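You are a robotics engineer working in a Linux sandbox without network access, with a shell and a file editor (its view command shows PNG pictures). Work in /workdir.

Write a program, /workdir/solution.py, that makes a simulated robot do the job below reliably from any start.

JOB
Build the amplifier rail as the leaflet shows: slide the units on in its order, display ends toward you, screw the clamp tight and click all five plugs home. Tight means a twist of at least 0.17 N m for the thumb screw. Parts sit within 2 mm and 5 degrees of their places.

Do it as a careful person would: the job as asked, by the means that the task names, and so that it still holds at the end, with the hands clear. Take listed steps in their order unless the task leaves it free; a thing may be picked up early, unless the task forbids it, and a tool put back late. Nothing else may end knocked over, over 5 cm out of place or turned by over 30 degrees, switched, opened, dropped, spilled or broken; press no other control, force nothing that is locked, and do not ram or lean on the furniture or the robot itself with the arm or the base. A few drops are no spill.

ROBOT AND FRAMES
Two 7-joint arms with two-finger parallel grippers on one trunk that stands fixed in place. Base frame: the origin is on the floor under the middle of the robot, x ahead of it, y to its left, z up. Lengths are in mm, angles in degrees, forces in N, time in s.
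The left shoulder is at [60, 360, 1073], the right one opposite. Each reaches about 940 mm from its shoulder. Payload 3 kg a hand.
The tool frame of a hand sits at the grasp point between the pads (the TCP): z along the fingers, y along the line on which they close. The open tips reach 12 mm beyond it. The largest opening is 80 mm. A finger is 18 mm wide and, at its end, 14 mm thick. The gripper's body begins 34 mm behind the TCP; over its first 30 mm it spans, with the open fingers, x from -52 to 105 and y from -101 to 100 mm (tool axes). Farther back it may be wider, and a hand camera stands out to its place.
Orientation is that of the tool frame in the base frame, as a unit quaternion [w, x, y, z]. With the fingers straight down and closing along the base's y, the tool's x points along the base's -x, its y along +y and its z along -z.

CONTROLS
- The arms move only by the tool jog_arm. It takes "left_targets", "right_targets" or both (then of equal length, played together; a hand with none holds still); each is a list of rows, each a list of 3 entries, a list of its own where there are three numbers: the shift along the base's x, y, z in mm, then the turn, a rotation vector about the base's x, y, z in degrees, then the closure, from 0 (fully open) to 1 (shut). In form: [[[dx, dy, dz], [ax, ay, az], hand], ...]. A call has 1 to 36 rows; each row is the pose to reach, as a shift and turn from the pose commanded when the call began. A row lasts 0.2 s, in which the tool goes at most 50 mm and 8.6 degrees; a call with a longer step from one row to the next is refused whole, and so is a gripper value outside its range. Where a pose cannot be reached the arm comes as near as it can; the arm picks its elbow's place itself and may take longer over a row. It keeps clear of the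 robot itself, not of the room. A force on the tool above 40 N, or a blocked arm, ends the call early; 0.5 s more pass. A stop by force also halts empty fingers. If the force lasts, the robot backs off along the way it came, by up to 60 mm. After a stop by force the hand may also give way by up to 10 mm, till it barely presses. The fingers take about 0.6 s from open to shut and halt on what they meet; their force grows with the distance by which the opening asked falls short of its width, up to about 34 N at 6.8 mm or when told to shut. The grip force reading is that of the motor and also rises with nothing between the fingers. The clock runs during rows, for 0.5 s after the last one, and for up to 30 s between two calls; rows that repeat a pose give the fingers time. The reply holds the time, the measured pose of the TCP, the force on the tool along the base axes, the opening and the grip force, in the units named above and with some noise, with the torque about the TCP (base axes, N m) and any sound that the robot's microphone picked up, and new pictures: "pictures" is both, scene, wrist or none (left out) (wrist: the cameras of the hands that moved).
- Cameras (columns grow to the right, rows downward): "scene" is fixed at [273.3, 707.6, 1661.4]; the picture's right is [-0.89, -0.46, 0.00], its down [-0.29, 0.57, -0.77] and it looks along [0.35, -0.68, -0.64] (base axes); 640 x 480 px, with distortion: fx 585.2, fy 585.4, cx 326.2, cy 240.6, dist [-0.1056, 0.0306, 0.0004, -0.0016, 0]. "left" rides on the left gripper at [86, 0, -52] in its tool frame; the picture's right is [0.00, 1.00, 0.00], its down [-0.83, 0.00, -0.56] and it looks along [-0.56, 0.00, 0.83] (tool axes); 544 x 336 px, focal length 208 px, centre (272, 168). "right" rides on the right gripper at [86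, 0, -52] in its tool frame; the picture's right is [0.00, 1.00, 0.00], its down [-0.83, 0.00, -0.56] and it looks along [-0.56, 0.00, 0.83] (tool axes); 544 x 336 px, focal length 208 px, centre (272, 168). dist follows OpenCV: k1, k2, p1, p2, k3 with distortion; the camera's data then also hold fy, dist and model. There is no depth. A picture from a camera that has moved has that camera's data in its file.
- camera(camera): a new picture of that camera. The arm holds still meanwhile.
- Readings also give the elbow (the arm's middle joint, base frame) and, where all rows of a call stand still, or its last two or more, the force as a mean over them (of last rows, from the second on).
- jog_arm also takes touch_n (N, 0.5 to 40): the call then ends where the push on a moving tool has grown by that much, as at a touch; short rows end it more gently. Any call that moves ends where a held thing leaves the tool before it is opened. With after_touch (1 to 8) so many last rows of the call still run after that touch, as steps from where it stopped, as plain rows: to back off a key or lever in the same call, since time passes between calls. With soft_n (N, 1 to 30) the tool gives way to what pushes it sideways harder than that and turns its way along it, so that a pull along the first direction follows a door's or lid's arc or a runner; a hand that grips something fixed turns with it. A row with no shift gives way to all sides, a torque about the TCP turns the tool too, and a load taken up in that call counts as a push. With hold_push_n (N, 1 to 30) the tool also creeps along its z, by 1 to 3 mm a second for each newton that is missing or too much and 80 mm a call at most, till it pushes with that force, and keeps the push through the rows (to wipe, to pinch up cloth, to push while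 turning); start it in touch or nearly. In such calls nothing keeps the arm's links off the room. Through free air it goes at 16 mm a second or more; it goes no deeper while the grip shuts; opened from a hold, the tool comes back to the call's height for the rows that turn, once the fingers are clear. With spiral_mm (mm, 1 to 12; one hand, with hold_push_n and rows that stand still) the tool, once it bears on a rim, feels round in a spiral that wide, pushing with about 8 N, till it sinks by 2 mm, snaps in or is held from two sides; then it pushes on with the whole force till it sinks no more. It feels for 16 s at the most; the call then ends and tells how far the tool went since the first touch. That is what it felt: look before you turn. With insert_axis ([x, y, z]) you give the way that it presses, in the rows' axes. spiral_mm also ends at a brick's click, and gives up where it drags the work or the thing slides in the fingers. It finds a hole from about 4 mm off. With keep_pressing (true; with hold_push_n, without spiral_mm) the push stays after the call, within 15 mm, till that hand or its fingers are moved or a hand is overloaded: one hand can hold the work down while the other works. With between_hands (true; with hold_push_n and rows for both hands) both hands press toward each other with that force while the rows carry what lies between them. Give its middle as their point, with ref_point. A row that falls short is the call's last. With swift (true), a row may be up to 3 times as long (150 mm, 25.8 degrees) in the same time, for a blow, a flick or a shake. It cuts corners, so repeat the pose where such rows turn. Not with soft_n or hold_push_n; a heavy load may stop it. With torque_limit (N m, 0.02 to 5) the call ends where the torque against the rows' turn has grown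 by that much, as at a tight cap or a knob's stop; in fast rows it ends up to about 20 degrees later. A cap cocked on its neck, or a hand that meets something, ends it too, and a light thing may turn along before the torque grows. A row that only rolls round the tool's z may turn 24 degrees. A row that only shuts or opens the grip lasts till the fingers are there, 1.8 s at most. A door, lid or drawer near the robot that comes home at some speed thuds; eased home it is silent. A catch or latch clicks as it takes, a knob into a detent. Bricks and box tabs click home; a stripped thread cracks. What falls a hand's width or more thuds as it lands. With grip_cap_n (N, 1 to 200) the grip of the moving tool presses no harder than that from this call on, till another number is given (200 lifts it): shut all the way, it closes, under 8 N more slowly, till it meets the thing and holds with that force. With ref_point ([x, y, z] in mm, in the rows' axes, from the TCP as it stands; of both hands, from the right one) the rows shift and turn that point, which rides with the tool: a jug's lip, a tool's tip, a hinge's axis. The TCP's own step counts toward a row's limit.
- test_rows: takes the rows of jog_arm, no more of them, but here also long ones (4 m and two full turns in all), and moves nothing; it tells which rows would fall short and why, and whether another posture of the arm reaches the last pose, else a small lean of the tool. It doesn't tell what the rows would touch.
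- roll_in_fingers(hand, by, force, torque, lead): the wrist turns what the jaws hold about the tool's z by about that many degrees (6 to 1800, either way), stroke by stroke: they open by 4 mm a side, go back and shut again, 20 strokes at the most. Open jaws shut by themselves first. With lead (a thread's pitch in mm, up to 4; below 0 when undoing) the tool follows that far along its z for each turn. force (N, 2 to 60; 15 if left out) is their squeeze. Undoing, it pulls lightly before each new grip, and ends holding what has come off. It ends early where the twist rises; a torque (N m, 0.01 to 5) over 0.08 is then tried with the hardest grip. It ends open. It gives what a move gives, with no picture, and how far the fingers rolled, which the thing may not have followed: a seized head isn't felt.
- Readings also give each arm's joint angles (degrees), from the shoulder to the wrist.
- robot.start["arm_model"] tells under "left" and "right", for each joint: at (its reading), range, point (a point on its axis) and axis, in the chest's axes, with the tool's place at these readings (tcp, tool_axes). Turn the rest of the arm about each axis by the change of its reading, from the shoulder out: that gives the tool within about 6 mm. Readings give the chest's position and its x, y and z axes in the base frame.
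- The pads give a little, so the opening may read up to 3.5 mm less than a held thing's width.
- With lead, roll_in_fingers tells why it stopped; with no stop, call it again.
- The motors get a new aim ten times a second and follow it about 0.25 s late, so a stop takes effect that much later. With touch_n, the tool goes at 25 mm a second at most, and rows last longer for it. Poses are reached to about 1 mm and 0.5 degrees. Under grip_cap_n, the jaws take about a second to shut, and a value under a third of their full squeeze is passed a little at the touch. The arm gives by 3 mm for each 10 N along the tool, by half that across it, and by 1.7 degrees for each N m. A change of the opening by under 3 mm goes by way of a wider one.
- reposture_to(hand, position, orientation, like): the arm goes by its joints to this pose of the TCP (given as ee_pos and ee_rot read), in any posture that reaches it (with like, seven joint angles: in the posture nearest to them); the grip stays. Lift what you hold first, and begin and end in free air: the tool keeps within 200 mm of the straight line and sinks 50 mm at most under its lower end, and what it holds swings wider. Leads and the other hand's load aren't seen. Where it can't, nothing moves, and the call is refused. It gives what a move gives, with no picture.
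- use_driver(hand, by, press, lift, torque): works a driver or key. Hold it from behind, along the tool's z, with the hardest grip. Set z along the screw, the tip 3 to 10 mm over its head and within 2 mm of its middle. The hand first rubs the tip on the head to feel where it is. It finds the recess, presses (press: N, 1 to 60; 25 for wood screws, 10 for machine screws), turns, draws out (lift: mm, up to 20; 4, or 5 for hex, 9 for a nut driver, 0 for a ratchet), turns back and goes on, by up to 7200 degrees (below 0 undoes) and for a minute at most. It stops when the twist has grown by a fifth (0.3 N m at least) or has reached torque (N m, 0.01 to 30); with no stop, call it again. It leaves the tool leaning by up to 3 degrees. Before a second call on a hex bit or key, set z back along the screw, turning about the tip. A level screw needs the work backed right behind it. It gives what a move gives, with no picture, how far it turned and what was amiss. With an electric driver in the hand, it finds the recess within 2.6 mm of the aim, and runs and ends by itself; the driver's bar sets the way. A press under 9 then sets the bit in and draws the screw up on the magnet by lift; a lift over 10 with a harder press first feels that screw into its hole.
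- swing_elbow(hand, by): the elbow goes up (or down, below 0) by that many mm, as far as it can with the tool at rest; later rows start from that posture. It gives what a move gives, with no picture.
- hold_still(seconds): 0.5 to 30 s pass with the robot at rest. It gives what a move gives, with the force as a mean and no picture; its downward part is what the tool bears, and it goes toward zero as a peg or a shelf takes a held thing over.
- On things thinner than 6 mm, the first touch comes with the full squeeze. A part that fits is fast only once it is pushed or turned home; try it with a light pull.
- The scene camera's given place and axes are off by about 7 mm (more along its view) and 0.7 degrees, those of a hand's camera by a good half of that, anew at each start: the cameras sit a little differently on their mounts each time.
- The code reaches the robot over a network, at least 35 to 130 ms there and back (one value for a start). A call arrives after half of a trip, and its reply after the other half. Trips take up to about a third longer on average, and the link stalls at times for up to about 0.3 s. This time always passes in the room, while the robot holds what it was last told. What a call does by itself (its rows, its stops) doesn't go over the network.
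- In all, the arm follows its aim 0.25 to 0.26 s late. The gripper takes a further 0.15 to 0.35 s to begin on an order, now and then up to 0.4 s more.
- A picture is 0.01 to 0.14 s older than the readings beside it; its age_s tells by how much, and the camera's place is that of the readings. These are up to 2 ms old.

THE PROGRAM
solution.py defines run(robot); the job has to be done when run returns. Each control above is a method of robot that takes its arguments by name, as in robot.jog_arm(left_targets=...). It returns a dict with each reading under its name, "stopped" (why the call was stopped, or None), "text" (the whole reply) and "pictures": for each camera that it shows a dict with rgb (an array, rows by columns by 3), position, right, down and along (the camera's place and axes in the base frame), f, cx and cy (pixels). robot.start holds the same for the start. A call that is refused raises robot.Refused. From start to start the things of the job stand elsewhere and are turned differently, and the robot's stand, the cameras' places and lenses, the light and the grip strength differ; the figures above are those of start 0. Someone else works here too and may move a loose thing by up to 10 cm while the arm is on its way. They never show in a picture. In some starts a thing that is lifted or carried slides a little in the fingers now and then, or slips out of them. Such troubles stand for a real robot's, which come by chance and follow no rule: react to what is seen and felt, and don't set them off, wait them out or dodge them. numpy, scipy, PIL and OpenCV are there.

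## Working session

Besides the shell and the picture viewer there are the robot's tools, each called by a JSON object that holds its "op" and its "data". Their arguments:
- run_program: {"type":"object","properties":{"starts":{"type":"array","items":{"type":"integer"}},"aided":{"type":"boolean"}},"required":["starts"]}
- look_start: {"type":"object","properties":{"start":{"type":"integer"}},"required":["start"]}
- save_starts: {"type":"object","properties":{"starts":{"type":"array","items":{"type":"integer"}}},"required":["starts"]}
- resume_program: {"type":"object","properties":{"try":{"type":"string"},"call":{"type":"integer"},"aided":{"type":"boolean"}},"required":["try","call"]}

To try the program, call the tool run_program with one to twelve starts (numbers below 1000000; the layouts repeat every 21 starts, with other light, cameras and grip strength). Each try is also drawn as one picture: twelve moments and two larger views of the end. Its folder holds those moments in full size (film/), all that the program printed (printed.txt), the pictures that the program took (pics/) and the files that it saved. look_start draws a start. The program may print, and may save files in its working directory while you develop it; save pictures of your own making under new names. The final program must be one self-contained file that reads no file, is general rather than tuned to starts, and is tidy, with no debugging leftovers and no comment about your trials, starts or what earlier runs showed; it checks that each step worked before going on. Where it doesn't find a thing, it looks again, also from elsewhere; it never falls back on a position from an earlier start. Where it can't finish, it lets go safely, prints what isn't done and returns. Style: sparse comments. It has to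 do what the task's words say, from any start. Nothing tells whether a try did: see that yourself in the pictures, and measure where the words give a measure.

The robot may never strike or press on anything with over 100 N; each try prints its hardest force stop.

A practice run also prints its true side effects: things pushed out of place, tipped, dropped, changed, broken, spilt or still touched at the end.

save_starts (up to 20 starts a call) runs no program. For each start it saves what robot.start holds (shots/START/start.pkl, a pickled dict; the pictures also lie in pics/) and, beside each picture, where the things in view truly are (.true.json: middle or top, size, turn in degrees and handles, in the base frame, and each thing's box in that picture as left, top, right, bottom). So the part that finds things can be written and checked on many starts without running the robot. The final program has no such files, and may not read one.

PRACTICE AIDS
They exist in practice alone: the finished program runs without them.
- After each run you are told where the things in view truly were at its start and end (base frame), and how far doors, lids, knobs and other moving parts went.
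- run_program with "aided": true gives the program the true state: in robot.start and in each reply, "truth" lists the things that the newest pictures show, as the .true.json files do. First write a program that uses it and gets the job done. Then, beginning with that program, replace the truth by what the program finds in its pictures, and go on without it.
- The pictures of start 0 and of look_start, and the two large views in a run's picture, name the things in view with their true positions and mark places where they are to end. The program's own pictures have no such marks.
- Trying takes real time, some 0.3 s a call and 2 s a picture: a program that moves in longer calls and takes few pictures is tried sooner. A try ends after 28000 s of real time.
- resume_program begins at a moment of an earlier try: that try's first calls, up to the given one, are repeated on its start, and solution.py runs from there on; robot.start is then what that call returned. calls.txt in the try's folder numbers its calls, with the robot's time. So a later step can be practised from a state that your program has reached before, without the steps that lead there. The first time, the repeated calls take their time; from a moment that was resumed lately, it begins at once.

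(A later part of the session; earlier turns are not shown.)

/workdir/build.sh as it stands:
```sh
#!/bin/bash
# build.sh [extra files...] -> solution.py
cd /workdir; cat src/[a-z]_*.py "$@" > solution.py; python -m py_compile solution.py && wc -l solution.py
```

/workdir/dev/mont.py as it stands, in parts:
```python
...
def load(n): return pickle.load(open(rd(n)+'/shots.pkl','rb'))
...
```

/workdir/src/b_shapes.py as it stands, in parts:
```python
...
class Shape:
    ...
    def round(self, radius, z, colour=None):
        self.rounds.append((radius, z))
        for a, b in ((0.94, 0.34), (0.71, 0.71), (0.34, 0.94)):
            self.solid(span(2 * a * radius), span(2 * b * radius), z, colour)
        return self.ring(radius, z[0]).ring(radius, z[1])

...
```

View /workdir/runs/037_start4036/film.png

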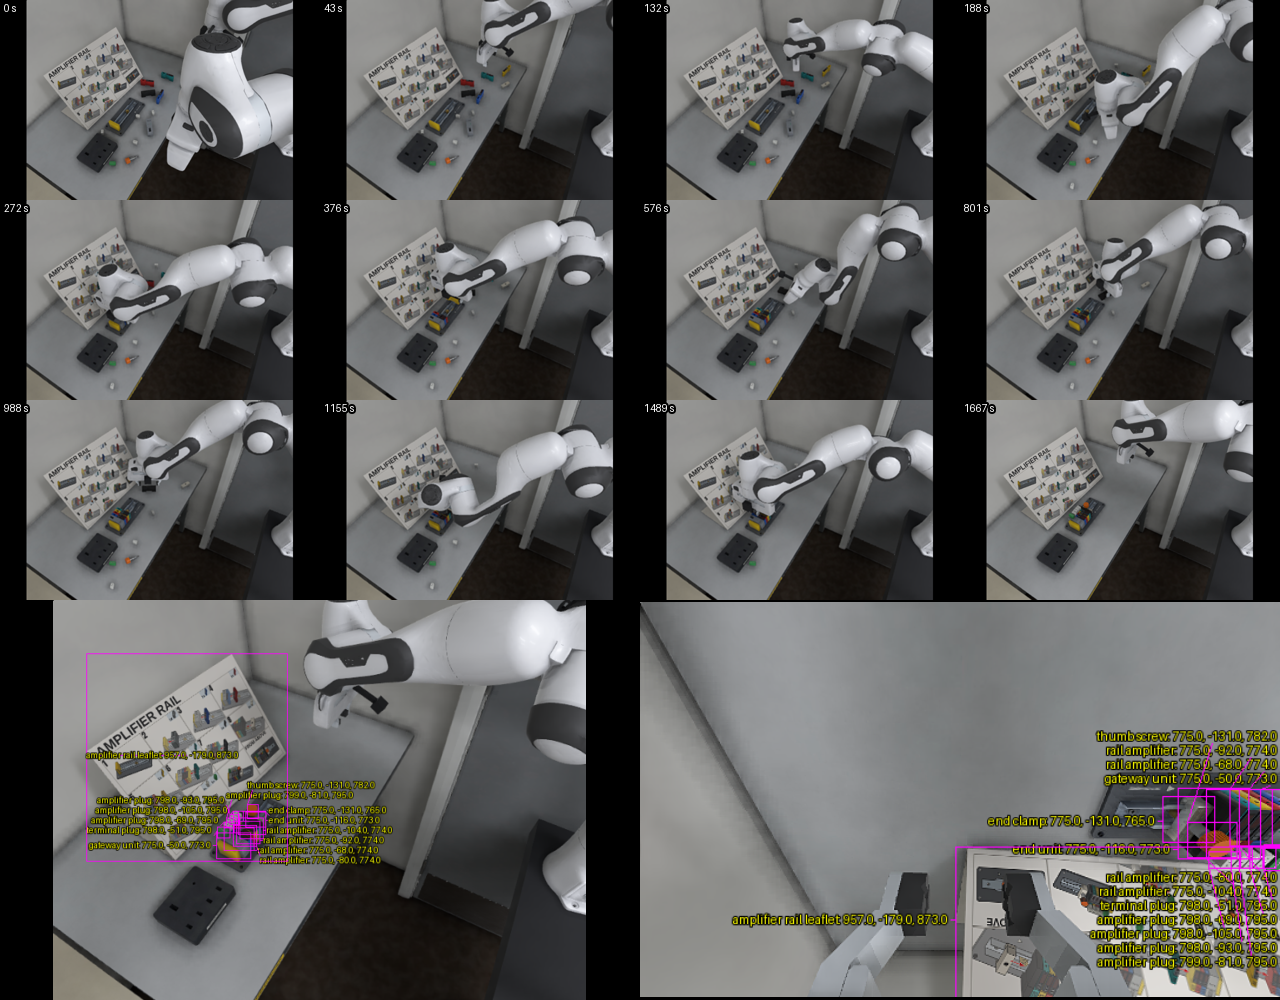

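{"op": "run_program", "data": {"starts": [4044,4045,4046,4047,4048,4049,4050,4051,4052,5042,5046,5049]}}

```text
start 4044: the program ran to its end; ended at 1026 s after 490 calls; force stops 0; side effects: none; picture: runs/038_start4044/film.png
truly, at the start (base frame, mm): gateway unit middle [577.0, -93.0, 758.0], turned 3.0 degrees; rail amplifier middle [699.0, -413.0, 759.0], turned 85.0 degrees; rail amplifier middle [868.0, -442.0, 759.0], turned -3.0 degrees; rail amplifier middle [722.0, -543.0, 759.0], turned -77.0 degrees; rail amplifier middle [633.0, -301.0, 759.0], turned 58.0 degrees; end unit middle [609.0, -522.0, 758.0], turned 84.0 degrees; end clamp middle [613.0, -173.0, 750.0], turned -121.0 degrees; terminal plug middle [814.0, -54.0, 752.0], turned -48.0 degrees; amplifier plug middle [752.0, 149.0, 752.0], turned 113.0 degrees; amplifier plug middle [560.0, -234.0, 752.0], turned -12.0 degrees; amplifier plug middle [623.0, -239.0, 752.0], turned 48.0 degrees; amplifier plug middle [632.0, 25.0, 752.0], turned 88.0 degrees; thumb screw middle [626.0, 195.0, 748.0], turned -84.0 degrees; plug board middle [715.0, 52.0, 753.0], turned -90.0 degrees
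truly, at the end (base frame, mm): gateway unit middle [725.0, -101.0, 773.0], turned -90.0 degrees; rail amplifier middle [725.0, -119.0, 774.0], turned -90.0 degrees; rail amplifier middle [725.0, -131.0, 774.0], turned -90.0 degrees; rail amplifier middle [725.0, -143.0, 774.0], turned -90.0 degrees; rail amplifier middle [725.0, -155.0, 774.0], turned -90.0 degrees; end unit middle [725.0, -167.0, 773.0], turned -90.0 degrees; end clamp middle [725.0, -182.0, 765.0], turned -90.0 degrees; terminal plug middle [749.0, -101.0, 795.0], turned -90.0 degrees; amplifier plug middle [748.0, -119.0, 795.0], turned -91.0 degrees; amplifier plug middle [749.0, -143.0, 795.0], turned 90.0 degrees; amplifier plug middle [749.0, -155.0, 795.0], turned 89.0 degrees; amplifier plug middle [748.0, -131.0, 795.0], turned 89.0 degrees; thumb screw middle [725.0, -181.0, 782.0], turned 97.0 degrees; blue work shorts middle [673.0, 615.0, 743.0]; amplifier rail leaflet middle [970.0, -162.0, 873.0], turned -92.0 degrees
The rail is built.

start 4045: the program ran to its end; ended at 1345 s after 689 calls; force stops 0; side effects: none; picture: runs/038_start4045/film.png
truly, at the start (base frame, mm): gateway unit middle [584.0, -341.0, 758.0], turned 116.0 degrees; rail amplifier middle [612.0, -630.0, 759.0], turned -166.0 degrees; rail amplifier middle [838.0, -532.0, 759.0], turned 154.0 degrees; rail amplifier middle [617.0, -436.0, 759.0], turned 176.0 degrees; rail amplifier middle [799.0, -231.0, 759.0], turned -18.0 degrees; end unit middle [615.0, -259.0, 758.0], turned -99.0 degrees; end clamp middle [700.0, -505.0, 750.0], turned -65.0 degrees; terminal plug middle [571.0, -136.0, 752.0], turned -66.0 degrees; amplifier plug middle [605.0, -220.0, 752.0],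 turned 24.0 degrees; amplifier plug middle [758.0, -191.0, 758.0], turned -166.0 degrees; amplifier plug middle [736.0, -362.0, 745.0], turned 168.0 degrees; amplifier plug middle [692.0, -277.0, 758.0], turned 48.0 degrees; thumb screw middle [815.0, 71.0, 748.0], turned -151.0 degrees; plug board middle [715.0, 2.0, 753.0], turned -90.0 degrees; amplifier rail leaflet middle [953.0, -246.0, 873.0], turned -94.0 degrees
truly, at the end (base frame, mm): gateway unit middle [725.0, -150.0, 773.0], turned -90.0 degrees; rail amplifier middle [725.0, -168.0, 774.0], turned -90.0 degrees; rail amplifier middle [725.0, -180.0, 774.0], turned -90.0 degrees; rail amplifier middle [725.0, -192.0, 774.0], turned -90.0 degrees; rail amplifier middle [725.0, -204.0, 774.0], turned -90.0 degrees; end unit middle [725.0, -216.0, 773.0], turned -90.0 degrees; end clamp middle [725.0, -231.0, 765.0], turned 90.0 degrees; terminal plug middle [748.0, -150.0, 795.0], turned 88.0 degrees; amplifier plug middle [748.0, -204.0, 795.0], turned -91.0 degrees; amplifier plug middle [748.0, -168.0, 795.0], turned -90.0 degrees; amplifier plug middle [748.0, -192.0, 795.0], turned 90.0 degrees; amplifier plug middle [749.0, -180.0, 795.0], turned 90.0 degrees; thumb screw middle [725.0, -231.0, 782.0], turned -74.0 degrees; blue work shorts middle [673.0, 565.0, 743.0]; amplifier rail leaflet middle [953.0, -246.0, 873.0], turned -94.0 degrees
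Trying again: the fingers met something by the white plug
Trying again: the fingers met something by the white plug
Trying again: the white plug is not where it was
Trying again: the teal amplifier is not where it was
The rail is built.

start 4046: the program ran to its end; ended at 1261 s after 588 calls; force stops 0; side effects: none; picture: runs/038_start4046/film.png
truly, at the start (base frame, mm): gateway unit middle [632.0, -238.0, 758.0], turned 128.0 degrees; rail amplifier middle [800.0, -362.0, 759.0], turned 110.0 degrees; rail amplifier middle [702.0, -80.0, 759.0], turned -148.0 degrees; rail amplifier middle [655.0, -461.0, 759.0], turned 137.0 degrees; rail amplifier middle [672.0, -376.0, 759.0], turned -87.0 degrees; end unit middle [776.0, -478.0, 758.0], turned 142.0 degrees; end clamp middle [766.0, -294.0, 750.0], turned 25.0 degrees; terminal plug middle [748.0, 187.0, 746.0], turned 26.0 degrees; amplifier plug middle [735.0, 10.0, 752.0], turned -128.0 degrees; amplifier plug middle [643.0, -23.0, 752.0], turned -54.0 degrees; amplifier plug middle [602.0, 185.0, 752.0], turned -68.0 degrees; amplifier plug middle [835.0, -232.0, 752.0], turned -62.0 degrees; thumb screw middle [741.0, -174.0, 754.0], turned -151.0 degrees; plug board middle [661.0, 118.0, 753.0], turned -82.0 degrees
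truly, at the end (base frame, mm): gateway unit middle [775.0, -50.0, 773.0], turned -91.0 degrees; rail amplifier middle [775.0, -69.0, 774.0], turned -91.0 degrees; rail amplifier middle [775.0, -81.0, 774.0], turned -91.0 degrees; rail amplifier middle [775.0, -93.0, 774.0], turned -91.0 degrees; rail amplifier middle [775.0, -105.0, 774.0], turned -90.0 degrees; end unit middle [775.0, -117.0, 773.0], turned -90.0 degrees; end clamp middle [775.0, -132.0, 765.0], turned -90.0 degrees; terminal plug middle [798.0, -51.0, 795.0], turned -92.0 degrees; amplifier plug middle [798.0, -105.0, 795.0], turned -90.0 degrees; amplifier plug middle [798.0, -93.0, 795.0], turned 90.0 degrees; amplifier plug middle [798.0, -69.0, 795.0], turned -90.0 degrees; amplifier plug middle [798.0, -81.0, 795.0], turned -91.0 degrees; thumb screw middle [775.0, -131.0, 782.0], turned -141.0 degrees; blue work shorts middle [723.0, 665.0, 743.0]; amplifier rail leaflet middle [1000.0, -168.0, 873.0], turned -89.0 degrees
Trying again: the fingers met something by the screw
Trying again: the screw is not where it was
Trying again: the screw is not where it was
The rail is built.

start 4047: the program ran to its end; ended at 1154 s after 567 calls; force stops 0; side effects: none; picture: runs/038_start4047/film.png
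truly, at the start (base frame, mm): gateway unit middle [718.0, -486.0, 758.0], turned 103.0 degrees; rail amplifier middle [601.0, -310.0, 759.0], turned 91.0 degrees; rail amplifier middle [642.0, -193.0, 759.0], turned 9.0 degrees; rail amplifier middle [622.0, -265.0, 759.0], turned -66.0 degrees; rail amplifier middle [616.0, -90.0, 759.0], turned 10.0 degrees; end unit middle [643.0, -372.0, 758.0], turned -116.0 degrees; end clamp middle [802.0, -291.0, 750.0], turned 28.0 degrees; terminal plug middle [806.0, 150.0, 752.0], turned 155.0 degrees; amplifier plug middle [812.0, -66.0, 752.0], turned 20.0 degrees; amplifier plug middle [603.0, -189.0, 752.0], turned -80.0 degrees; amplifier plug middle [579.0, -140.0, 752.0], turned -136.0 degrees; amplifier plug middle [792.0, -73.0, 745.0], turned -13.0 degrees; thumb screw middle [623.0, -9.0, 748.0], turned -80.0 degrees; plug board middle [715.0, 52.0, 753.0], turned -90.0 degrees; amplifier rail leaflet middle [951.0, -90.0, 873.0], turned -86.0 degrees
truly, at the end (base frame, mm): gateway unit middle [725.0, -100.0, 773.0], turned -90.0 degrees; rail amplifier middle [725.0, -119.0, 774.0], turned -90.0 degrees; rail amplifier middle [725.0, -131.0, 774.0], turned -90.0 degrees; rail amplifier middle [725.0, -143.0, 774.0], turned -90.0 degrees; rail amplifier middle [725.0, -155.0, 774.0], turned -90.0 degrees; end unit middle [725.0, -167.0, 773.0], turned -90.0 degrees; end clamp middle [725.0, -182.0, 765.0], turned -90.0 degrees; terminal plug middle [748.0, -100.0, 795.0], turned 90.0 degrees; amplifier plug middle [748.0, -155.0, 795.0], turned 89.0 degrees; amplifier plug middle [748.0, -119.0, 795.0], turned 90.0 degrees; amplifier plug middle [748.0, -143.0, 795.0], turned -91.0 degrees; amplifier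 plug middle [748.0, -131.0, 795.0], turned 90.0 degrees; thumb screw middle [725.0, -181.0, 782.0], turned -71.0 degrees; blue work shorts middle [673.0, 615.0, 743.0]
Trying again: the white plug may lie the other way round
The rail is built.

start 4048: the program ran to its end; ended at 1206 s after 617 calls; force stops 0; side effects: none; picture: runs/038_start4048/film.png
truly, at the start (base frame, mm): gateway unit middle [776.0, -452.0, 758.0], turned -66.0 degrees; rail amplifier middle [651.0, -280.0, 759.0], turned 160.0 degrees; rail amplifier middle [574.0, -419.0, 759.0], turned -115.0 degrees; rail amplifier middle [625.0, -535.0, 759.0], turned 24.0 degrees; rail amplifier middle [592.0, -83.0, 759.0], turned -118.0 degrees; end unit middle [869.0, -512.0, 758.0], turned -165.0 degrees; end clamp middle [636.0, -203.0, 750.0], turned -89.0 degrees; terminal plug middle [649.0, 175.0, 752.0], turned 41.0 degrees; amplifier plug middle [635.0, -23.0, 752.0], turned -118.0 degrees; amplifier plug middle [840.0, 97.0, 752.0], turned -25.0 degrees; amplifier plug middle [588.0, -145.0, 752.0], turned 26.0 degrees; amplifier plug middle [864.0, 31.0, 745.0], turned 47.0 degrees; thumb screw middle [762.0, -341.0, 748.0], turned -52.0 degrees; plug board middle [751.0, 61.0, 753.0], turned -90.0 degrees; amplifier rail leaflet middle [965.0, -172.0, 873.0], turned -93.0 degrees
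truly, at the end (base frame, mm): gateway unit middle [725.0, -100.0, 773.0], turned -90.0 degrees; rail amplifier middle [725.0, -118.0, 774.0], turned -90.0 degrees; rail amplifier middle [725.0, -130.0, 774.0], turned -90.0 degrees; rail amplifier middle [725.0, -143.0, 774.0], turned -90.0 degrees; rail amplifier middle [725.0, -155.0, 774.0], turned -90.0 degrees; end unit middle [725.0, -167.0, 773.0], turned -90.0 degrees; end clamp middle [725.0, -182.0, 765.0], turned 90.0 degrees; terminal plug middle [749.0, -100.0, 795.0], turned 91.0 degrees; amplifier plug middle [749.0, -155.0, 795.0], turned -90.0 degrees; amplifier plug middle [749.0, -118.0, 795.0], turned 90.0 degrees; amplifier plug middle [748.0, -142.0, 795.0], turned 90.0 degrees; amplifier plug middle [748.0, -130.0, 795.0], turned -90.0 degrees; thumb screw middle [725.0, -181.0, 782.0], turned 109.0 degrees; blue work shorts middle [673.0, 615.0, 743.0]; amplifier rail leaflet middle [965.0, -172.0, 873.0], turned -93.0 degrees
Trying again: the clamp may lie the other way round
Trying again: the clamp may lie the other way round
Trying again: stopped in row 10 (right hand): the held thing left the tool
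Trying again: the white plug is not where it was
The rail is built.

start 4049: the program ran to its end; ended at 1012 s after 505 calls; force stops 0; side effects: none; picture: runs/038_start4049/film.png
truly, at the start (base frame, mm): gateway unit middle [815.0, -389.0, 758.0], turned -140.0 degrees; rail amplifier middle [704.0, -73.0, 759.0], turned -30.0 degrees; rail amplifier middle [733.0, -413.0, 759.0], turned -31.0 degrees; rail amplifier middle [723.0, -235.0, 759.0], turned -79.0 degrees; rail amplifier middle [614.0, -300.0, 759.0], turned -104.0 degrees; end unit middle [734.0, -501.0, 758.0], turned -65.0 degrees; end clamp middle [645.0, -106.0, 750.0], turned 180.0 degrees; terminal plug middle [833.0, 4.0, 752.0], turned 130.0 degrees; amplifier plug middle [659.0, 179.0, 752.0], turned 89.0 degrees; amplifier plug middle [777.0, 185.0, 752.0], turned 76.0 degrees; amplifier plug middle [854.0, 73.0, 752.0], turned -138.0 degrees; amplifier plug middle [629.0, 50.0, 752.0], turned 140.0 degrees; thumb screw middle [631.0, 127.0, 749.0], turned 55.0 degrees; plug board middle [765.0, 102.0, 753.0], turned -90.0 degrees
truly, at the end (base frame, mm): gateway unit middle [775.0, -50.0, 773.0], turned -91.0 degrees; rail amplifier middle [775.0, -68.0, 774.0], turned -91.0 degrees; rail amplifier middle [775.0, -80.0, 774.0], turned -91.0 degrees; rail amplifier middle [775.0, -92.0, 774.0], turned -91.0 degrees; rail amplifier middle [775.0, -104.0, 774.0], turned -91.0 degrees; end unit middle [775.0, -116.0, 773.0], turned -91.0 degrees; end clamp middle [775.0, -131.0, 765.0], turned -91.0 degrees; terminal plug middle [798.0, -51.0, 795.0], turned 90.0 degrees; amplifier plug middle [799.0, -69.0, 795.0], turned 89.0 degrees; amplifier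 plug middle [798.0, -81.0, 795.0], turned -90.0 degrees; amplifier plug middle [798.0, -105.0, 795.0], turned -91.0 degrees; amplifier plug middle [799.0, -93.0, 795.0], turned -90.0 degrees; thumb screw middle [775.0, -131.0, 782.0], turned 2.0 degrees; blue work shorts middle [723.0, 665.0, 743.0]; amplifier rail leaflet middle [1006.0, -170.0, 873.0], turned -83.0 degrees
Trying again: the green plug may lie the other way round
The rail is built.

start 4050: the program ran to its end; ended at 1395 s after 697 calls; force stops 0; side effects: none; picture: runs/038_start4050/film.png
truly, at the start (base frame, mm): gateway unit middle [715.0, -371.0, 758.0], turned 98.0 degrees; rail amplifier middle [842.0, -132.0, 759.0], turned 7.0 degrees; rail amplifier middle [639.0, -202.0, 759.0], turned -162.0 degrees; rail amplifier middle [701.0, -533.0, 759.0], turned -117.0 degrees; rail amplifier middle [652.0, -277.0, 759.0], turned -98.0 degrees; end unit middle [848.0, -388.0, 758.0], turned -93.0 degrees; end clamp middle [648.0, -460.0, 750.0], turned -79.0 degrees; terminal plug middle [687.0, -39.0, 752.0], turned 139.0 degrees; amplifier plug middle [867.0, 15.0, 752.0], turned 160.0 degrees; amplifier plug middle [755.0, -31.0, 745.0], turned 58.0 degrees; amplifier plug middle [689.0, -190.0, 752.0], turned -57.0 degrees; amplifier plug middle [671.0, 12.0, 752.0], turned 75.0 degrees; thumb screw middle [857.0, 85.0, 748.0], turned -26.0 degrees; plug board middle [765.0, 52.0, 753.0], turned -90.0 degrees; amplifier rail leaflet middle [995.0, -128.0, 873.0], turned -89.0 degrees
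truly, at the end (base frame, mm): gateway unit middle [775.0, -100.0, 773.0], turned -90.0 degrees; rail amplifier middle [775.0, -118.0, 774.0], turned -90.0 degrees; rail amplifier middle [775.0, -131.0, 774.0], turned -91.0 degrees; rail amplifier middle [775.0, -143.0, 774.0], turned -91.0 degrees; rail amplifier middle [775.0, -155.0, 774.0], turned -90.0 degrees; end unit middle [775.0, -167.0, 773.0], turned -90.0 degrees; end clamp middle [775.0, -182.0, 765.0], turned -90.0 degrees; terminal plug middle [799.0, -100.0, 795.0], turned -90.0 degrees; amplifier plug middle [799.0, -131.0, 795.0], turned 90.0 degrees; amplifier plug middle [799.0, -119.0, 795.0], turned 90.0 degrees; amplifier plug middle [799.0, -155.0, 795.0], turned 89.0 degrees; amplifier plug middle [799.0, -143.0, 795.0], turned 89.0 degrees; thumb screw middle [775.0, -181.0, 782.0], turned 11.0 degrees; blue work shorts middle [723.0, 615.0, 743.0]; amplifier rail leaflet middle [995.0, -128.0, 873.0], turned -89.0 degrees
Trying again: stopped in row 11 (right hand): the held thing left the tool
Trying again: stopped in row 1 (left hand): the held thing left the tool
Trying again: stopped in row 4 (right hand): the force on the tool changed by as much as was asked
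Trying again: stopped in row 3 (right hand): the force on the tool changed by as much as was asked
Trying again: the screw is not where it was
Trying again: the screw is not where it was
The rail is built.

start 4051: the program ran to its end; ended at 1206 s after 601 calls; force stops 1, the hardest at 40 N; side effects: none; picture: runs/038_start4051/film.png
truly, at the start (base frame, mm): gateway unit middle [783.0, -608.0, 758.0], turned 124.0 degrees; rail amplifier middle [741.0, -431.0, 759.0], turned -21.0 degrees; rail amplifier middle [622.0, -335.0, 759.0], turned 84.0 degrees; rail amplifier middle [568.0, -588.0, 759.0], turned -31.0 degrees; rail amplifier middle [797.0, -463.0, 759.0], turned 13.0 degrees; end unit middle [730.0, -346.0, 758.0], turned 69.0 degrees; end clamp middle [718.0, -518.0, 750.0], turned -69.0 degrees; terminal plug middle [741.0, -95.0, 752.0], turned -173.0 degrees; amplifier plug middle [646.0, -76.0, 752.0], turned -38.0 degrees; amplifier plug middle [750.0, 80.0, 752.0], turned -95.0 degrees; amplifier plug middle [613.0, 88.0, 752.0], turned -78.0 degrees; amplifier plug middle [819.0, -160.0, 745.0], turned -47.0 degrees; thumb screw middle [791.0, -79.0, 748.0], turned 140.0 degrees
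truly, at the end (base frame, mm): gateway unit middle [725.0, -150.0, 773.0], turned -90.0 degrees; rail amplifier middle [725.0, -168.0, 774.0], turned -90.0 degrees; rail amplifier middle [725.0, -180.0, 774.0], turned -90.0 degrees; rail amplifier middle [725.0, -192.0, 774.0], turned -90.0 degrees; rail amplifier middle [725.0, -204.0, 774.0], turned -90.0 degrees; end unit middle [725.0, -216.0, 773.0], turned -90.0 degrees; end clamp middle [725.0, -231.0, 765.0], turned 90.0 degrees; terminal plug middle [747.0, -150.0, 795.0], turned -90.0 degrees; amplifier plug middle [749.0, -204.0, 795.0], turned -90.0 degrees; amplifier plug middle [748.0, -180.0, 795.0], turned 89.0 degrees; amplifier plug middle [748.0, -168.0, 795.0], turned -90.0 degrees; amplifier plug middle [748.0, -192.0, 795.0], turned 90.0 degrees; thumb screw middle [725.0, -231.0, 782.0], turned 132.0 degrees; blue work shorts middle [673.0, 565.0, 743.0]; amplifier rail leaflet middle [945.0, -280.0, 873.0], turned -88.0 degrees
Trying again: the white plug may lie the other way round
Trying again: the arm fell short
Trying again: stopped in row 8 (right hand): the held thing left the tool
Trying again: stopped in row 10 (right hand): the held thing left the tool
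The rail is built.

start 4052: the program ran to its end; ended at 1044 s after 508 calls; force stops 0; side effects: none; picture: runs/038_start4052/film.png
truly, at the start (base frame, mm): gateway unit middle [627.0, -184.0, 758.0], turned -91.0 degrees; rail amplifier middle [760.0, -411.0, 759.0], turned 110.0 degrees; rail amplifier middle [613.0, -347.0, 759.0], turned 89.0 degrees; rail amplifier middle [694.0, -493.0, 759.0], turned 33.0 degrees; rail amplifier middle [726.0, -327.0, 759.0], turned -5.0 degrees; end unit middle [595.0, -414.0, 758.0], turned -143.0 degrees; end clamp middle [938.0, -450.0, 750.0], turned -80.0 degrees; terminal plug middle [623.0, -136.0, 752.0], turned 180.0 degrees; amplifier plug middle [560.0, -119.0, 752.0], turned 159.0 degrees; amplifier plug middle [601.0, 114.0, 752.0], turned 51.0 degrees; amplifier plug middle [567.0, -54.0, 752.0], turned -55.0 degrees; amplifier plug middle [667.0, -128.0, 752.0], turned -111.0 degrees; thumb screw middle [779.0, 33.0, 748.0], turned 177.0 degrees; plug board middle [669.0, 61.0, 753.0], turned -57.0 degrees
truly, at the end (base frame, mm): gateway unit middle [725.0, -100.0, 773.0], turned -90.0 degrees; rail amplifier middle [725.0, -118.0, 774.0], turned -90.0 degrees; rail amplifier middle [725.0, -130.0, 774.0], turned -90.0 degrees; rail amplifier middle [725.0, -142.0, 774.0], turned -90.0 degrees; rail amplifier middle [725.0, -154.0, 774.0], turned -90.0 degrees; end unit middle [725.0, -166.0, 773.0], turned -90.0 degrees; end clamp middle [725.0, -181.0, 765.0], turned 90.0 degrees; terminal plug middle [749.0, -100.0, 795.0], turned -90.0 degrees; amplifier plug middle [749.0, -130.0, 795.0], turned -89.0 degrees; amplifier plug middle [748.0, -118.0, 795.0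], turned 90.0 degrees; amplifier plug middle [748.0, -142.0, 795.0], turned 90.0 degrees; amplifier plug middle [749.0, -154.0, 795.0], turned -90.0 degrees; thumb screw middle [725.0, -181.0, 782.0], turned 135.0 degrees; blue work shorts middle [673.0, 615.0, 743.0]
The rail is built.

start 5042: the program ran to its end; ended at 1325 s after 666 calls; force stops 0; side effects: none; picture: runs/038_start5042/film.png
truly, at the start (base frame, mm): gateway unit middle [835.0, -383.0, 758.0], turned 87.0 degrees; rail amplifier middle [674.0, -266.0, 759.0], turned 113.0 degrees; rail amplifier middle [651.0, -74.0, 759.0], turned 97.0 degrees; rail amplifier middle [682.0, -152.0, 759.0], turned 116.0 degrees; rail amplifier middle [685.0, -376.0, 759.0], turned -106.0 degrees; end unit middle [838.0, -228.0, 758.0], turned 12.0 degrees; end clamp middle [725.0, -530.0, 750.0], turned 0.0 degrees; terminal plug middle [764.0, 218.0, 752.0], turned 26.0 degrees; amplifier plug middle [852.0, 74.0, 752.0], turned -14.0 degrees; amplifier plug middle [663.0, -21.0, 752.0], turned 89.0 degrees; amplifier plug middle [860.0, -35.0, 752.0], turned -88.0 degrees; amplifier plug middle [745.0, -174.0, 758.0], turned -71.0 degrees; thumb screw middle [658.0, 35.0, 751.0], turned -115.0 degrees; plug board middle [715.0, 104.0, 753.0], turned -100.0 degrees; amplifier rail leaflet middle [1007.0, -60.0, 873.0], turned -97.0 degrees
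truly, at the end (base frame, mm): gateway unit middle [775.0, -51.0, 773.0], turned -90.0 degrees; rail amplifier middle [775.0, -69.0, 774.0], turned -90.0 degrees; rail amplifier middle [775.0, -81.0, 774.0], turned -90.0 degrees; rail amplifier middle [775.0, -93.0, 774.0], turned -90.0 degrees; rail amplifier middle [775.0, -105.0, 774.0], turned -90.0 degrees; end unit middle [775.0, -117.0, 773.0], turned -90.0 degrees; end clamp middle [775.0, -132.0, 765.0], turned 90.0 degrees; terminal plug middle [798.0, -51.0, 795.0], turned -89.0 degrees; amplifier plug middle [798.0, -93.0, 795.0], turned 90.0 degrees; amplifier plug middle [798.0, -105.0, 795.0], turned 89.0 degrees; amplifier plug middle [798.0, -69.0, 795.0], turned 90.0 degrees; amplifier plug middle [799.0, -81.0, 795.0], turned -90.0 degrees; thumb screw middle [775.0, -131.0, 782.0], turned -23.0 degrees; blue work shorts middle [723.0, 665.0, 743.0]
Trying again: stopped in row 8 (right hand): the held thing left the tool
Trying again: stopped in row 9 (right hand): the held thing left the tool
Trying again: stopped in row 8 (right hand): the held thing left the tool
Trying again: the screw is not where it was
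The rail is built.

start 5046: the program ran to its end; ended at 1161 s after 591 calls; force stops 0; side effects: none; picture: runs/038_start5046/film.png
truly, at the start (base frame, mm): gateway unit middle [629.0, -264.0, 758.0], turned 18.0 degrees; rail amplifier middle [745.0, -258.0, 759.0], turned -11.0 degrees; rail amplifier middle [611.0, -52.0, 759.0], turned 165.0 degrees; rail amplifier middle [771.0, -423.0, 759.0], turned -62.0 degrees; rail amplifier middle [581.0, -468.0, 759.0], turned 100.0 degrees; end unit middle [758.0, -333.0, 758.0], turned 110.0 degrees; end clamp middle [562.0, -391.0, 750.0], turned 96.0 degrees; terminal plug middle [606.0, 117.0, 752.0], turned 178.0 degrees; amplifier plug middle [643.0, -169.0, 745.0], turned 3.0 degrees; amplifier plug middle [624.0, 180.0, 752.0], turned 160.0 degrees; amplifier plug middle [816.0, 44.0, 752.0], turned -47.0 degrees; amplifier plug middle [743.0, 188.0, 752.0], turned 66.0 degrees; thumb screw middle [760.0, -162.0, 755.0], turned 147.0 degrees; plug board middle [715.0, 102.0, 753.0], turned -90.0 degrees
truly, at the end (base frame, mm): gateway unit middle [725.0, -50.0, 773.0], turned -90.0 degrees; rail amplifier middle [725.0, -68.0, 774.0], turned -90.0 degrees; rail amplifier middle [725.0, -80.0, 774.0], turned -90.0 degrees; rail amplifier middle [725.0, -92.0, 774.0], turned -90.0 degrees; rail amplifier middle [725.0, -104.0, 774.0], turned -90.0 degrees; end unit middle [725.0, -116.0, 773.0], turned -90.0 degrees; end clamp middle [725.0, -131.0, 765.0], turned -90.0 degrees; terminal plug middle [749.0, -50.0, 795.0], turned -90.0 degrees; amplifier plug middle [749.0, -92.0, 795.0], turned 90.0 degrees; amplifier plug middle [748.0, -80.0, 795.0], turned -90.0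 degrees; amplifier plug middle [748.0, -104.0, 795.0], turned -90.0 degrees; amplifier plug middle [748.0, -68.0, 795.0], turned -90.0 degrees; thumb screw middle [725.0, -131.0, 782.0], turned -40.0 degrees; amplifier rail leaflet middle [955.0, -146.0, 873.0], turned -91.0 degrees
Trying again: the end unit may lie the other way round
Trying again: the screw is not where it was
Trying again: the white plug is not where it was
The rail is built.

start 5049: the program ran to its end; ended at 1029 s after 508 calls; force stops 0; side effects: none; picture: runs/038_start5049/film.png
truly, at the start (base frame, mm): gateway unit middle [616.0, -177.0, 758.0], turned 48.0 degrees; rail amplifier middle [648.0, -626.0, 759.0], turned 15.0 degrees; rail amplifier middle [734.0, -399.0, 759.0], turned 2.0 degrees; rail amplifier middle [656.0, -426.0, 759.0], turned 18.0 degrees; rail amplifier middle [797.0, -621.0, 759.0], turned -11.0 degrees; end unit middle [646.0, -310.0, 758.0], turned 143.0 degrees; end clamp middle [587.0, -400.0, 750.0], turned 122.0 degrees; terminal plug middle [690.0, 119.0, 752.0], turned -27.0 degrees; amplifier plug middle [771.0, -185.0, 758.0], turned 148.0 degrees; amplifier plug middle [739.0, -93.0, 745.0], turned -75.0 degrees; amplifier plug middle [754.0, -336.0, 752.0], turned -24.0 degrees; amplifier plug middle [657.0, 107.0, 752.0], turned -23.0 degrees; thumb screw middle [781.0, -257.0, 751.0], turned 120.0 degrees; plug board middle [739.0, -11.0, 753.0], turned -86.0 degrees; amplifier rail leaflet middle [952.0, -258.0, 873.0], turned -87.0 degrees
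truly, at the end (base frame, mm): gateway unit middle [725.0, -150.0, 773.0], turned -90.0 degrees; rail amplifier middle [725.0, -168.0, 774.0], turned -90.0 degrees; rail amplifier middle [725.0, -180.0, 774.0], turned -90.0 degrees; rail amplifier middle [725.0, -192.0, 774.0], turned -90.0 degrees; rail amplifier middle [725.0, -204.0, 774.0], turned -90.0 degrees; end unit middle [725.0, -216.0, 773.0], turned -90.0 degrees; end clamp middle [725.0, -231.0, 765.0], turned -90.0 degrees; terminal plug middle [748.0, -150.0, 795.0], turned -90.0 degrees; amplifier plug middle [748.0, -192.0, 795.0], turned -90.0 degrees; amplifier plug middle [748.0, -204.0, 795.0], turned 90.0 degrees; amplifier plug middle [748.0, -180.0, 795.0], turned 90.0 degrees; amplifier plug middle [749.0, -168.0, 795.0], turned 90.0 degrees; thumb screw middle [725.0, -231.0, 782.0], turned 132.0 degrees; blue work shorts middle [673.0, 565.0, 743.0]; amplifier rail leaflet middle [952.0, -258.0, 873.0], turned -87.0 degrees
The rail is built.
```

View /workdir/runs/038_start4051/film.png

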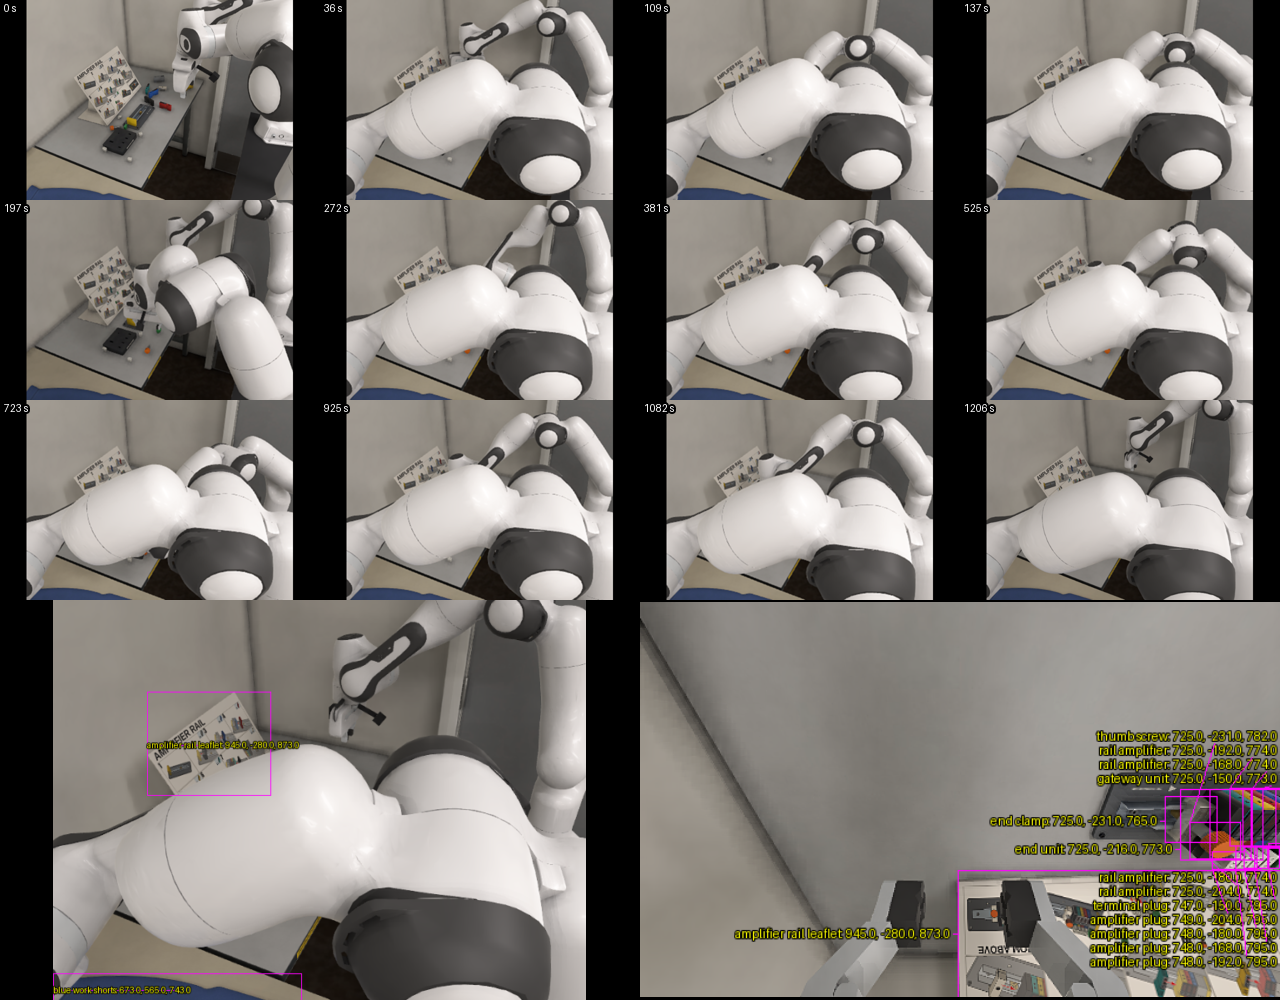

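```bash
cd /workdir; cp solution.py final_038.py.txt; ls runs/038_start4051 runs/038_start4051/pics | head -20; ls runs/038_start4051/pics | wc -l; cat runs/038_start4051/printed.txt; grep -v -E "s (jog_arm|camera)$" runs/038_start4051/calls.txt | head -60
```

```text
runs/038_start4051:
calls.txt
film
film.png
pics
printed.txt
solution.py

runs/038_start4051/pics:
000_left.json
000_left.png
000_right.json
000_right.png
000_scene.json
000_scene.png
005_right.json
005_right.png
008_right.json
008_right.png
011_right.json
186
Trying again: the white plug may lie the other way round
Trying again: the arm fell short
Trying again: stopped in row 8 (right hand): the held thing left the tool
Trying again: stopped in row 10 (right hand): the held thing left the tool
The rail is built.
2 5.5 s reposture_to
411 835.7 s roll_in_fingers
419 924.9 s roll_in_fingers
```

```bash
cd /workdir; ./build.sh dev/hook.py
```

```text
2135 solution.py
```

{"op": "run_program", "data": {"starts": [4051,4050]}}

```text
start 4051: the program ran to its end; ended at 1539 s after 800 calls; force stops 0; side effects: none; picture: runs/039_start4051/film.png
truly, at the start (base frame, mm): gateway unit middle [783.0, -608.0, 758.0], turned 124.0 degrees; rail amplifier middle [741.0, -431.0, 759.0], turned -21.0 degrees; rail amplifier middle [622.0, -335.0, 759.0], turned 84.0 degrees; rail amplifier middle [568.0, -588.0, 759.0], turned -31.0 degrees; rail amplifier middle [797.0, -463.0, 759.0], turned 13.0 degrees; end unit middle [730.0, -346.0, 758.0], turned 69.0 degrees; end clamp middle [718.0, -518.0, 750.0], turned -69.0 degrees; terminal plug middle [741.0, -95.0, 752.0], turned -173.0 degrees; amplifier plug middle [646.0, -76.0, 752.0], turned -38.0 degrees; amplifier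 plug middle [750.0, 80.0, 752.0], turned -95.0 degrees; amplifier plug middle [613.0, 88.0, 752.0], turned -78.0 degrees; amplifier plug middle [819.0, -160.0, 745.0], turned -47.0 degrees; thumb screw middle [791.0, -79.0, 748.0], turned 140.0 degrees
truly, at the end (base frame, mm): gateway unit middle [725.0, -150.0, 773.0], turned -90.0 degrees; rail amplifier middle [725.0, -168.0, 774.0], turned -90.0 degrees; rail amplifier middle [725.0, -180.0, 774.0], turned -90.0 degrees; rail amplifier middle [725.0, -192.0, 774.0], turned -90.0 degrees; rail amplifier middle [725.0, -204.0, 774.0], turned -90.0 degrees; end unit middle [725.0, -216.0, 773.0], turned -90.0 degrees; end clamp middle [725.0, -231.0, 765.0], turned -90.0 degrees; terminal plug middle [748.0, -150.0, 795.0], turned -90.0 degrees; amplifier plug middle [748.0, -204.0, 795.0], turned 89.0 degrees; amplifier plug middle [748.0, -180.0, 795.0], turned -90.0 degrees; amplifier plug middle [748.0, -168.0, 795.0], turned -90.0 degrees; amplifier plug middle [748.0, -192.0, 795.0], turned 89.0 degrees; thumb screw middle [725.0, -231.0, 782.0], turned 132.0 degrees; blue work shorts middle [673.0, 565.0, 743.0]; amplifier rail leaflet middle [945.0, -280.0, 873.0], turned -88.0 degrees
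Trying again: stopped in row 16 (right hand): the held thing left the tool
Trying again: the white plug is not where it was
Trying again: the screw is not where it was
Trying again: the screw is not where it was
Trying again: the screw is not where it was
Trying again: stopped in row 12 (right hand): the held thing left the tool
The rail is built.
sim 1539 s, real 1653 s, cpu 101 s, 121 pics

start 4050: the program ran to its end; ended at 1133 s after 559 calls; force stops 0; side effects: none; picture: runs/039_start4050/film.png
truly, at the start (base frame, mm): gateway unit middle [715.0, -371.0, 758.0], turned 98.0 degrees; rail amplifier middle [842.0, -132.0, 759.0], turned 7.0 degrees; rail amplifier middle [639.0, -202.0, 759.0], turned -162.0 degrees; rail amplifier middle [701.0, -533.0, 759.0], turned -117.0 degrees; rail amplifier middle [652.0, -277.0, 759.0], turned -98.0 degrees; end unit middle [848.0, -388.0, 758.0], turned -93.0 degrees; end clamp middle [648.0, -460.0, 750.0], turned -79.0 degrees; terminal plug middle [687.0, -39.0, 752.0], turned 139.0 degrees; amplifier plug middle [867.0, 15.0, 752.0], turned 160.0 degrees; amplifier plug middle [755.0, -31.0, 745.0], turned 58.0 degrees; amplifier plug middle [689.0, -190.0, 752.0], turned -57.0 degrees; amplifier plug middle [671.0, 12.0, 752.0], turned 75.0 degrees; thumb screw middle [857.0, 85.0, 748.0], turned -26.0 degrees; plug board middle [765.0, 52.0, 753.0], turned -90.0 degrees; amplifier rail leaflet middle [995.0, -128.0, 873.0], turned -89.0 degrees
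truly, at the end (base frame, mm): gateway unit middle [775.0, -100.0, 773.0], turned -90.0 degrees; rail amplifier middle [775.0, -118.0, 774.0], turned -90.0 degrees; rail amplifier middle [775.0, -130.0, 774.0], turned -90.0 degrees; rail amplifier middle [775.0, -142.0, 774.0], turned -90.0 degrees; rail amplifier middle [775.0, -154.0, 774.0], turned -90.0 degrees; end unit middle [775.0, -166.0, 773.0], turned -90.0 degrees; end clamp middle [775.0, -181.0, 765.0], turned -90.0 degrees; terminal plug middle [799.0, -100.0, 795.0], turned -90.0 degrees; amplifier plug middle [799.0, -154.0, 795.0], turned -90.0 degrees; amplifier plug middle [799.0, -130.0, 795.0], turned 90.0 degrees; amplifier plug middle [799.0, -118.0, 795.0], turned 90.0 degrees; amplifier plug middle [799.0, -142.0, 795.0], turned 90.0 degrees; thumb screw middle [775.0, -181.0, 782.0], turned -30.0 degrees; blue work shorts middle [723.0, 615.0, 743.0]; amplifier rail leaflet middle [995.0, -128.0, 873.0], turned -89.0 degrees
The rail is built.
sim 1133 s, real 1313 s, cpu 71 s, 80 pics
```

```bash
cd /workdir; cat > dev/tl.py <<'EOF'
import sys,glob,json,re,numpy as np
d='/workdir/runs/'+sys.argv[1]
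calls=[l.split() for l in open(d+'/calls.txt')]
cams=[c for c in calls if c[3]=='camera']
js=[f for f in sorted(glob.glob(d+'/pics/*.json')) if '/000_' not in f]
last=0
for c,f in zip(cams,js):
    j=json.load(open(f)); p=np.array(j['position']); al=np.array(j['along']); dn=np.array(j['down']); 
    z=0.83*al-0.56*dn; x=-0.56*al-0.83*dn; tcp=p-86*x+52*z
    print(c[0],'+%d'%(int(c[0])-last),c[1],f.split('/')[-1][:-5],tcp.round(),'z',z.round(2),'yaw %.0f'%np.degrees(np.arctan2(-x[1],-x[0]))); last=int(c[0])
EOF
python dev/tl.py 038_start4051 | sed 's/  */ /g' | sed -n 14,75p
```

```text
31 +2 56.9 040_left [764. 92. 901.] z [ 0. -0.01 -1. ] yaw -20
33 +2 59.0 042_left [596. 64. 898.] z [ 0.01 -0.01 -1. ] yaw 10
35 +2 61.2 044_left [636. -69. 900.] z [ 0. 0. -1.] yaw 50
39 +4 101.2 050_right [741. -97. 804.] z [-0. 0. -1.] yaw 97
49 +10 115.8 062_right [ 575. -139. 787.] z [ 0. 0. -1.] yaw 70
57 +8 132.1 072_right [ 815. -160. 799.] z [ 0.26 0.02 -0.97] yaw 3
67 +10 146.9 084_right [ 573. -241. 783.] z [ 0.25 -0.04 -0.97] yaw -10
75 +8 162.9 093_right [789. -79. 799.] z [ 0. -0.01 -1. ] yaw 10
92 +17 193.6 113_left [572. -18. 882.] z [ 0.01 -0.01 -1. ] yaw 9
94 +2 197.1 116_left [571. -18. 886.] z [-0.01 -0. -1. ] yaw -81
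96 +2 200.6 118_left [572. -19. 885.] z [-0. 0.01 -1. ] yaw -171
101 +5 212.8 124_right [646. -79. 804.] z [ 0. 0. -1.] yaw 51
104 +3 215.7 127_right [646. -79. 888.] z [-0. 0. -1.] yaw 60
106 +2 219.3 130_right [647. -78. 890.] z [-0. -0. -1.] yaw 150
112 +6 233.7 137_left [648. -75. 808.] z [-0.01 -0. -1. ] yaw -127
122 +10 248.1 148_left [620. -90. 792.] z [-0. -0. -1.] yaw -90
131 +9 268.5 158_right [ 571. -253. 800.] z [ 0.13 0.7 -0.71] yaw -100
142 +11 287.8 171_right [709. -11. 813.] z [ 0.35 0.61 -0.71] yaw 60
150 +8 304.4 180_right [ 784. -610. 810.] z [-0. -0. -1.] yaw -56
160 +10 321.8 191_right [ 725. -287. 803.] z [ 0. 0.01 -1. ] yaw 90
170 +10 345.6 202_right [ 723. -151. 828.] z [ 0. 0.01 -1. ] yaw 90
174 +4 352.4 206_right [ 745. -434. 812.] z [-0.01 0. -1. ] yaw 159
184 +10 367.7 217_right [ 724. -290. 803.] z [-0. 0.01 -1. ] yaw 90
194 +10 390.8 228_right [ 725. -168. 826.] z [-0. 0. -1.] yaw 90
199 +5 401.1 233_right [ 622. -331. 813.] z [ 0. -0. -1.] yaw -95
209 +10 418.7 244_right [ 724. -292. 804.] z [-0. 0. -1.] yaw 90
218 +9 440.3 254_right [ 723. -182. 827.] z [ 0.01 0.03 -1. ] yaw 90
222 +4 447.0 259_right [ 573. -593. 812.] z [-0. 0.01 -1. ] yaw 149
232 +10 463.9 269_right [ 724. -289. 804.] z [ 0. 0. -1.] yaw 90
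242 +10 485.5 280_right [ 723. -197. 828.] z [ 0.01 0. -1. ] yaw 90
246 +4 492.1 284_right [ 800. -463. 813.] z [ 0. 0. -1.] yaw 13
256 +10 508.1 295_right [ 723. -290. 806.] z [-0. -0. -1.] yaw -89
266 +10 528.5 306_right [ 724. -211. 829.] z [-0. -0.02 -1. ] yaw -90
270 +4 533.8 310_right [ 731. -344. 814.] z [-0. -0. -1.] yaw -111
281 +11 550.6 321_right [ 733. -339. 890.] z [ 0. -0. -1.] yaw -69
283 +2 554.1 324_right [ 732. -339. 890.] z [-0. 0. -1.] yaw 21
285 +2 557.6 326_right [ 732. -340. 890.] z [-0. 0.01 -1. ] yaw 111
289 +4 568.6 330_right [ 727. -331. 810.] z [ 0.01 -0.14 -0.99] yaw -83
299 +10 586.3 341_right [ 725. -291. 802.] z [-0. 0.01 -1. ] yaw 90
309 +10 607.1 351_right [ 724. -218. 826.] z [-0.01 0.04 -1. ] yaw 90
313 +4 613.5 355_right [ 719. -523. 802.] z [-0. 0. -1.] yaw 111
326 +13 633.8 369_right [ 718. -356. 889.] z [-0. 0.01 -1. ] yaw 85
328 +2 637.3 371_right [ 720. -357. 890.] z [-0. -0. -1.] yaw 175
331 +3 643.9 374_right [ 720. -357. 889.] z [ 0. 0. -1.] yaw -5
334 +3 650.0 378_right [ 715. -463. 801.] z [ 0. 0. -1.] yaw -71
345 +11 668.0 389_right [ 725. -293. 794.] z [-0. 0. -1.] yaw 90
355 +10 687.9 400_right [ 724. -231. 817.] z [-0.01 0.03 -1. ] yaw 90
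359 +4 694.2 404_right [566. 7. 805.] z [ 0. 0.01 -1. ] yaw 103
369 +10 707.0 414_right [571. 18. 786.] z [-0.01 0. -1. ] yaw 100
377 +8 721.1 422_right [571. 17. 804.] z [ 0.11 -0.69 -0.72] yaw 100
387 +10 737.6 433_right [ 722. -239. 850.] z [ 0.27 0.49 -0.83] yaw 60
391 +4 741.7 437_right [ 722. -236. 831.] z [ 0.27 0.47 -0.84] yaw 60
406 +15 762.9 453_right [ 726. -232. 852.] z [-0.01 -0. -1. ] yaw 102
414 +8 843.4 462_right [ 725. -234. 849.] z [-0. 0. -1.] yaw 103
421 +7 928.8 470_right [ 725. -232. 846.] z [-0. -0. -1.] yaw 103
424 +3 934.6 473_right [613. -94. 808.] z [-0. -0. -1.] yaw 180
434 +10 950.0 483_right [ 747. -200. 836.] z [-0. 0.01 -1. ] yaw 90
438 +4 953.7 487_right [ 746. -200. 828.] z [-0. 0.02 -1. ] yaw 90
451 +13 973.9 501_right [ 748. -199. 852.] z [ 0. -0. -1.] yaw 90
454 +3 977.7 504_right [718. 7. 834.] z [-0. 0. -1.] yaw 60
464 +10 992.8 514_right [ 748. -190. 835.] z [-0. 0. -1.] yaw 90
468 +4 996.3 518_right [ 747. -188. 827.] z [-0. 0.02 -1. ] yaw 90
```

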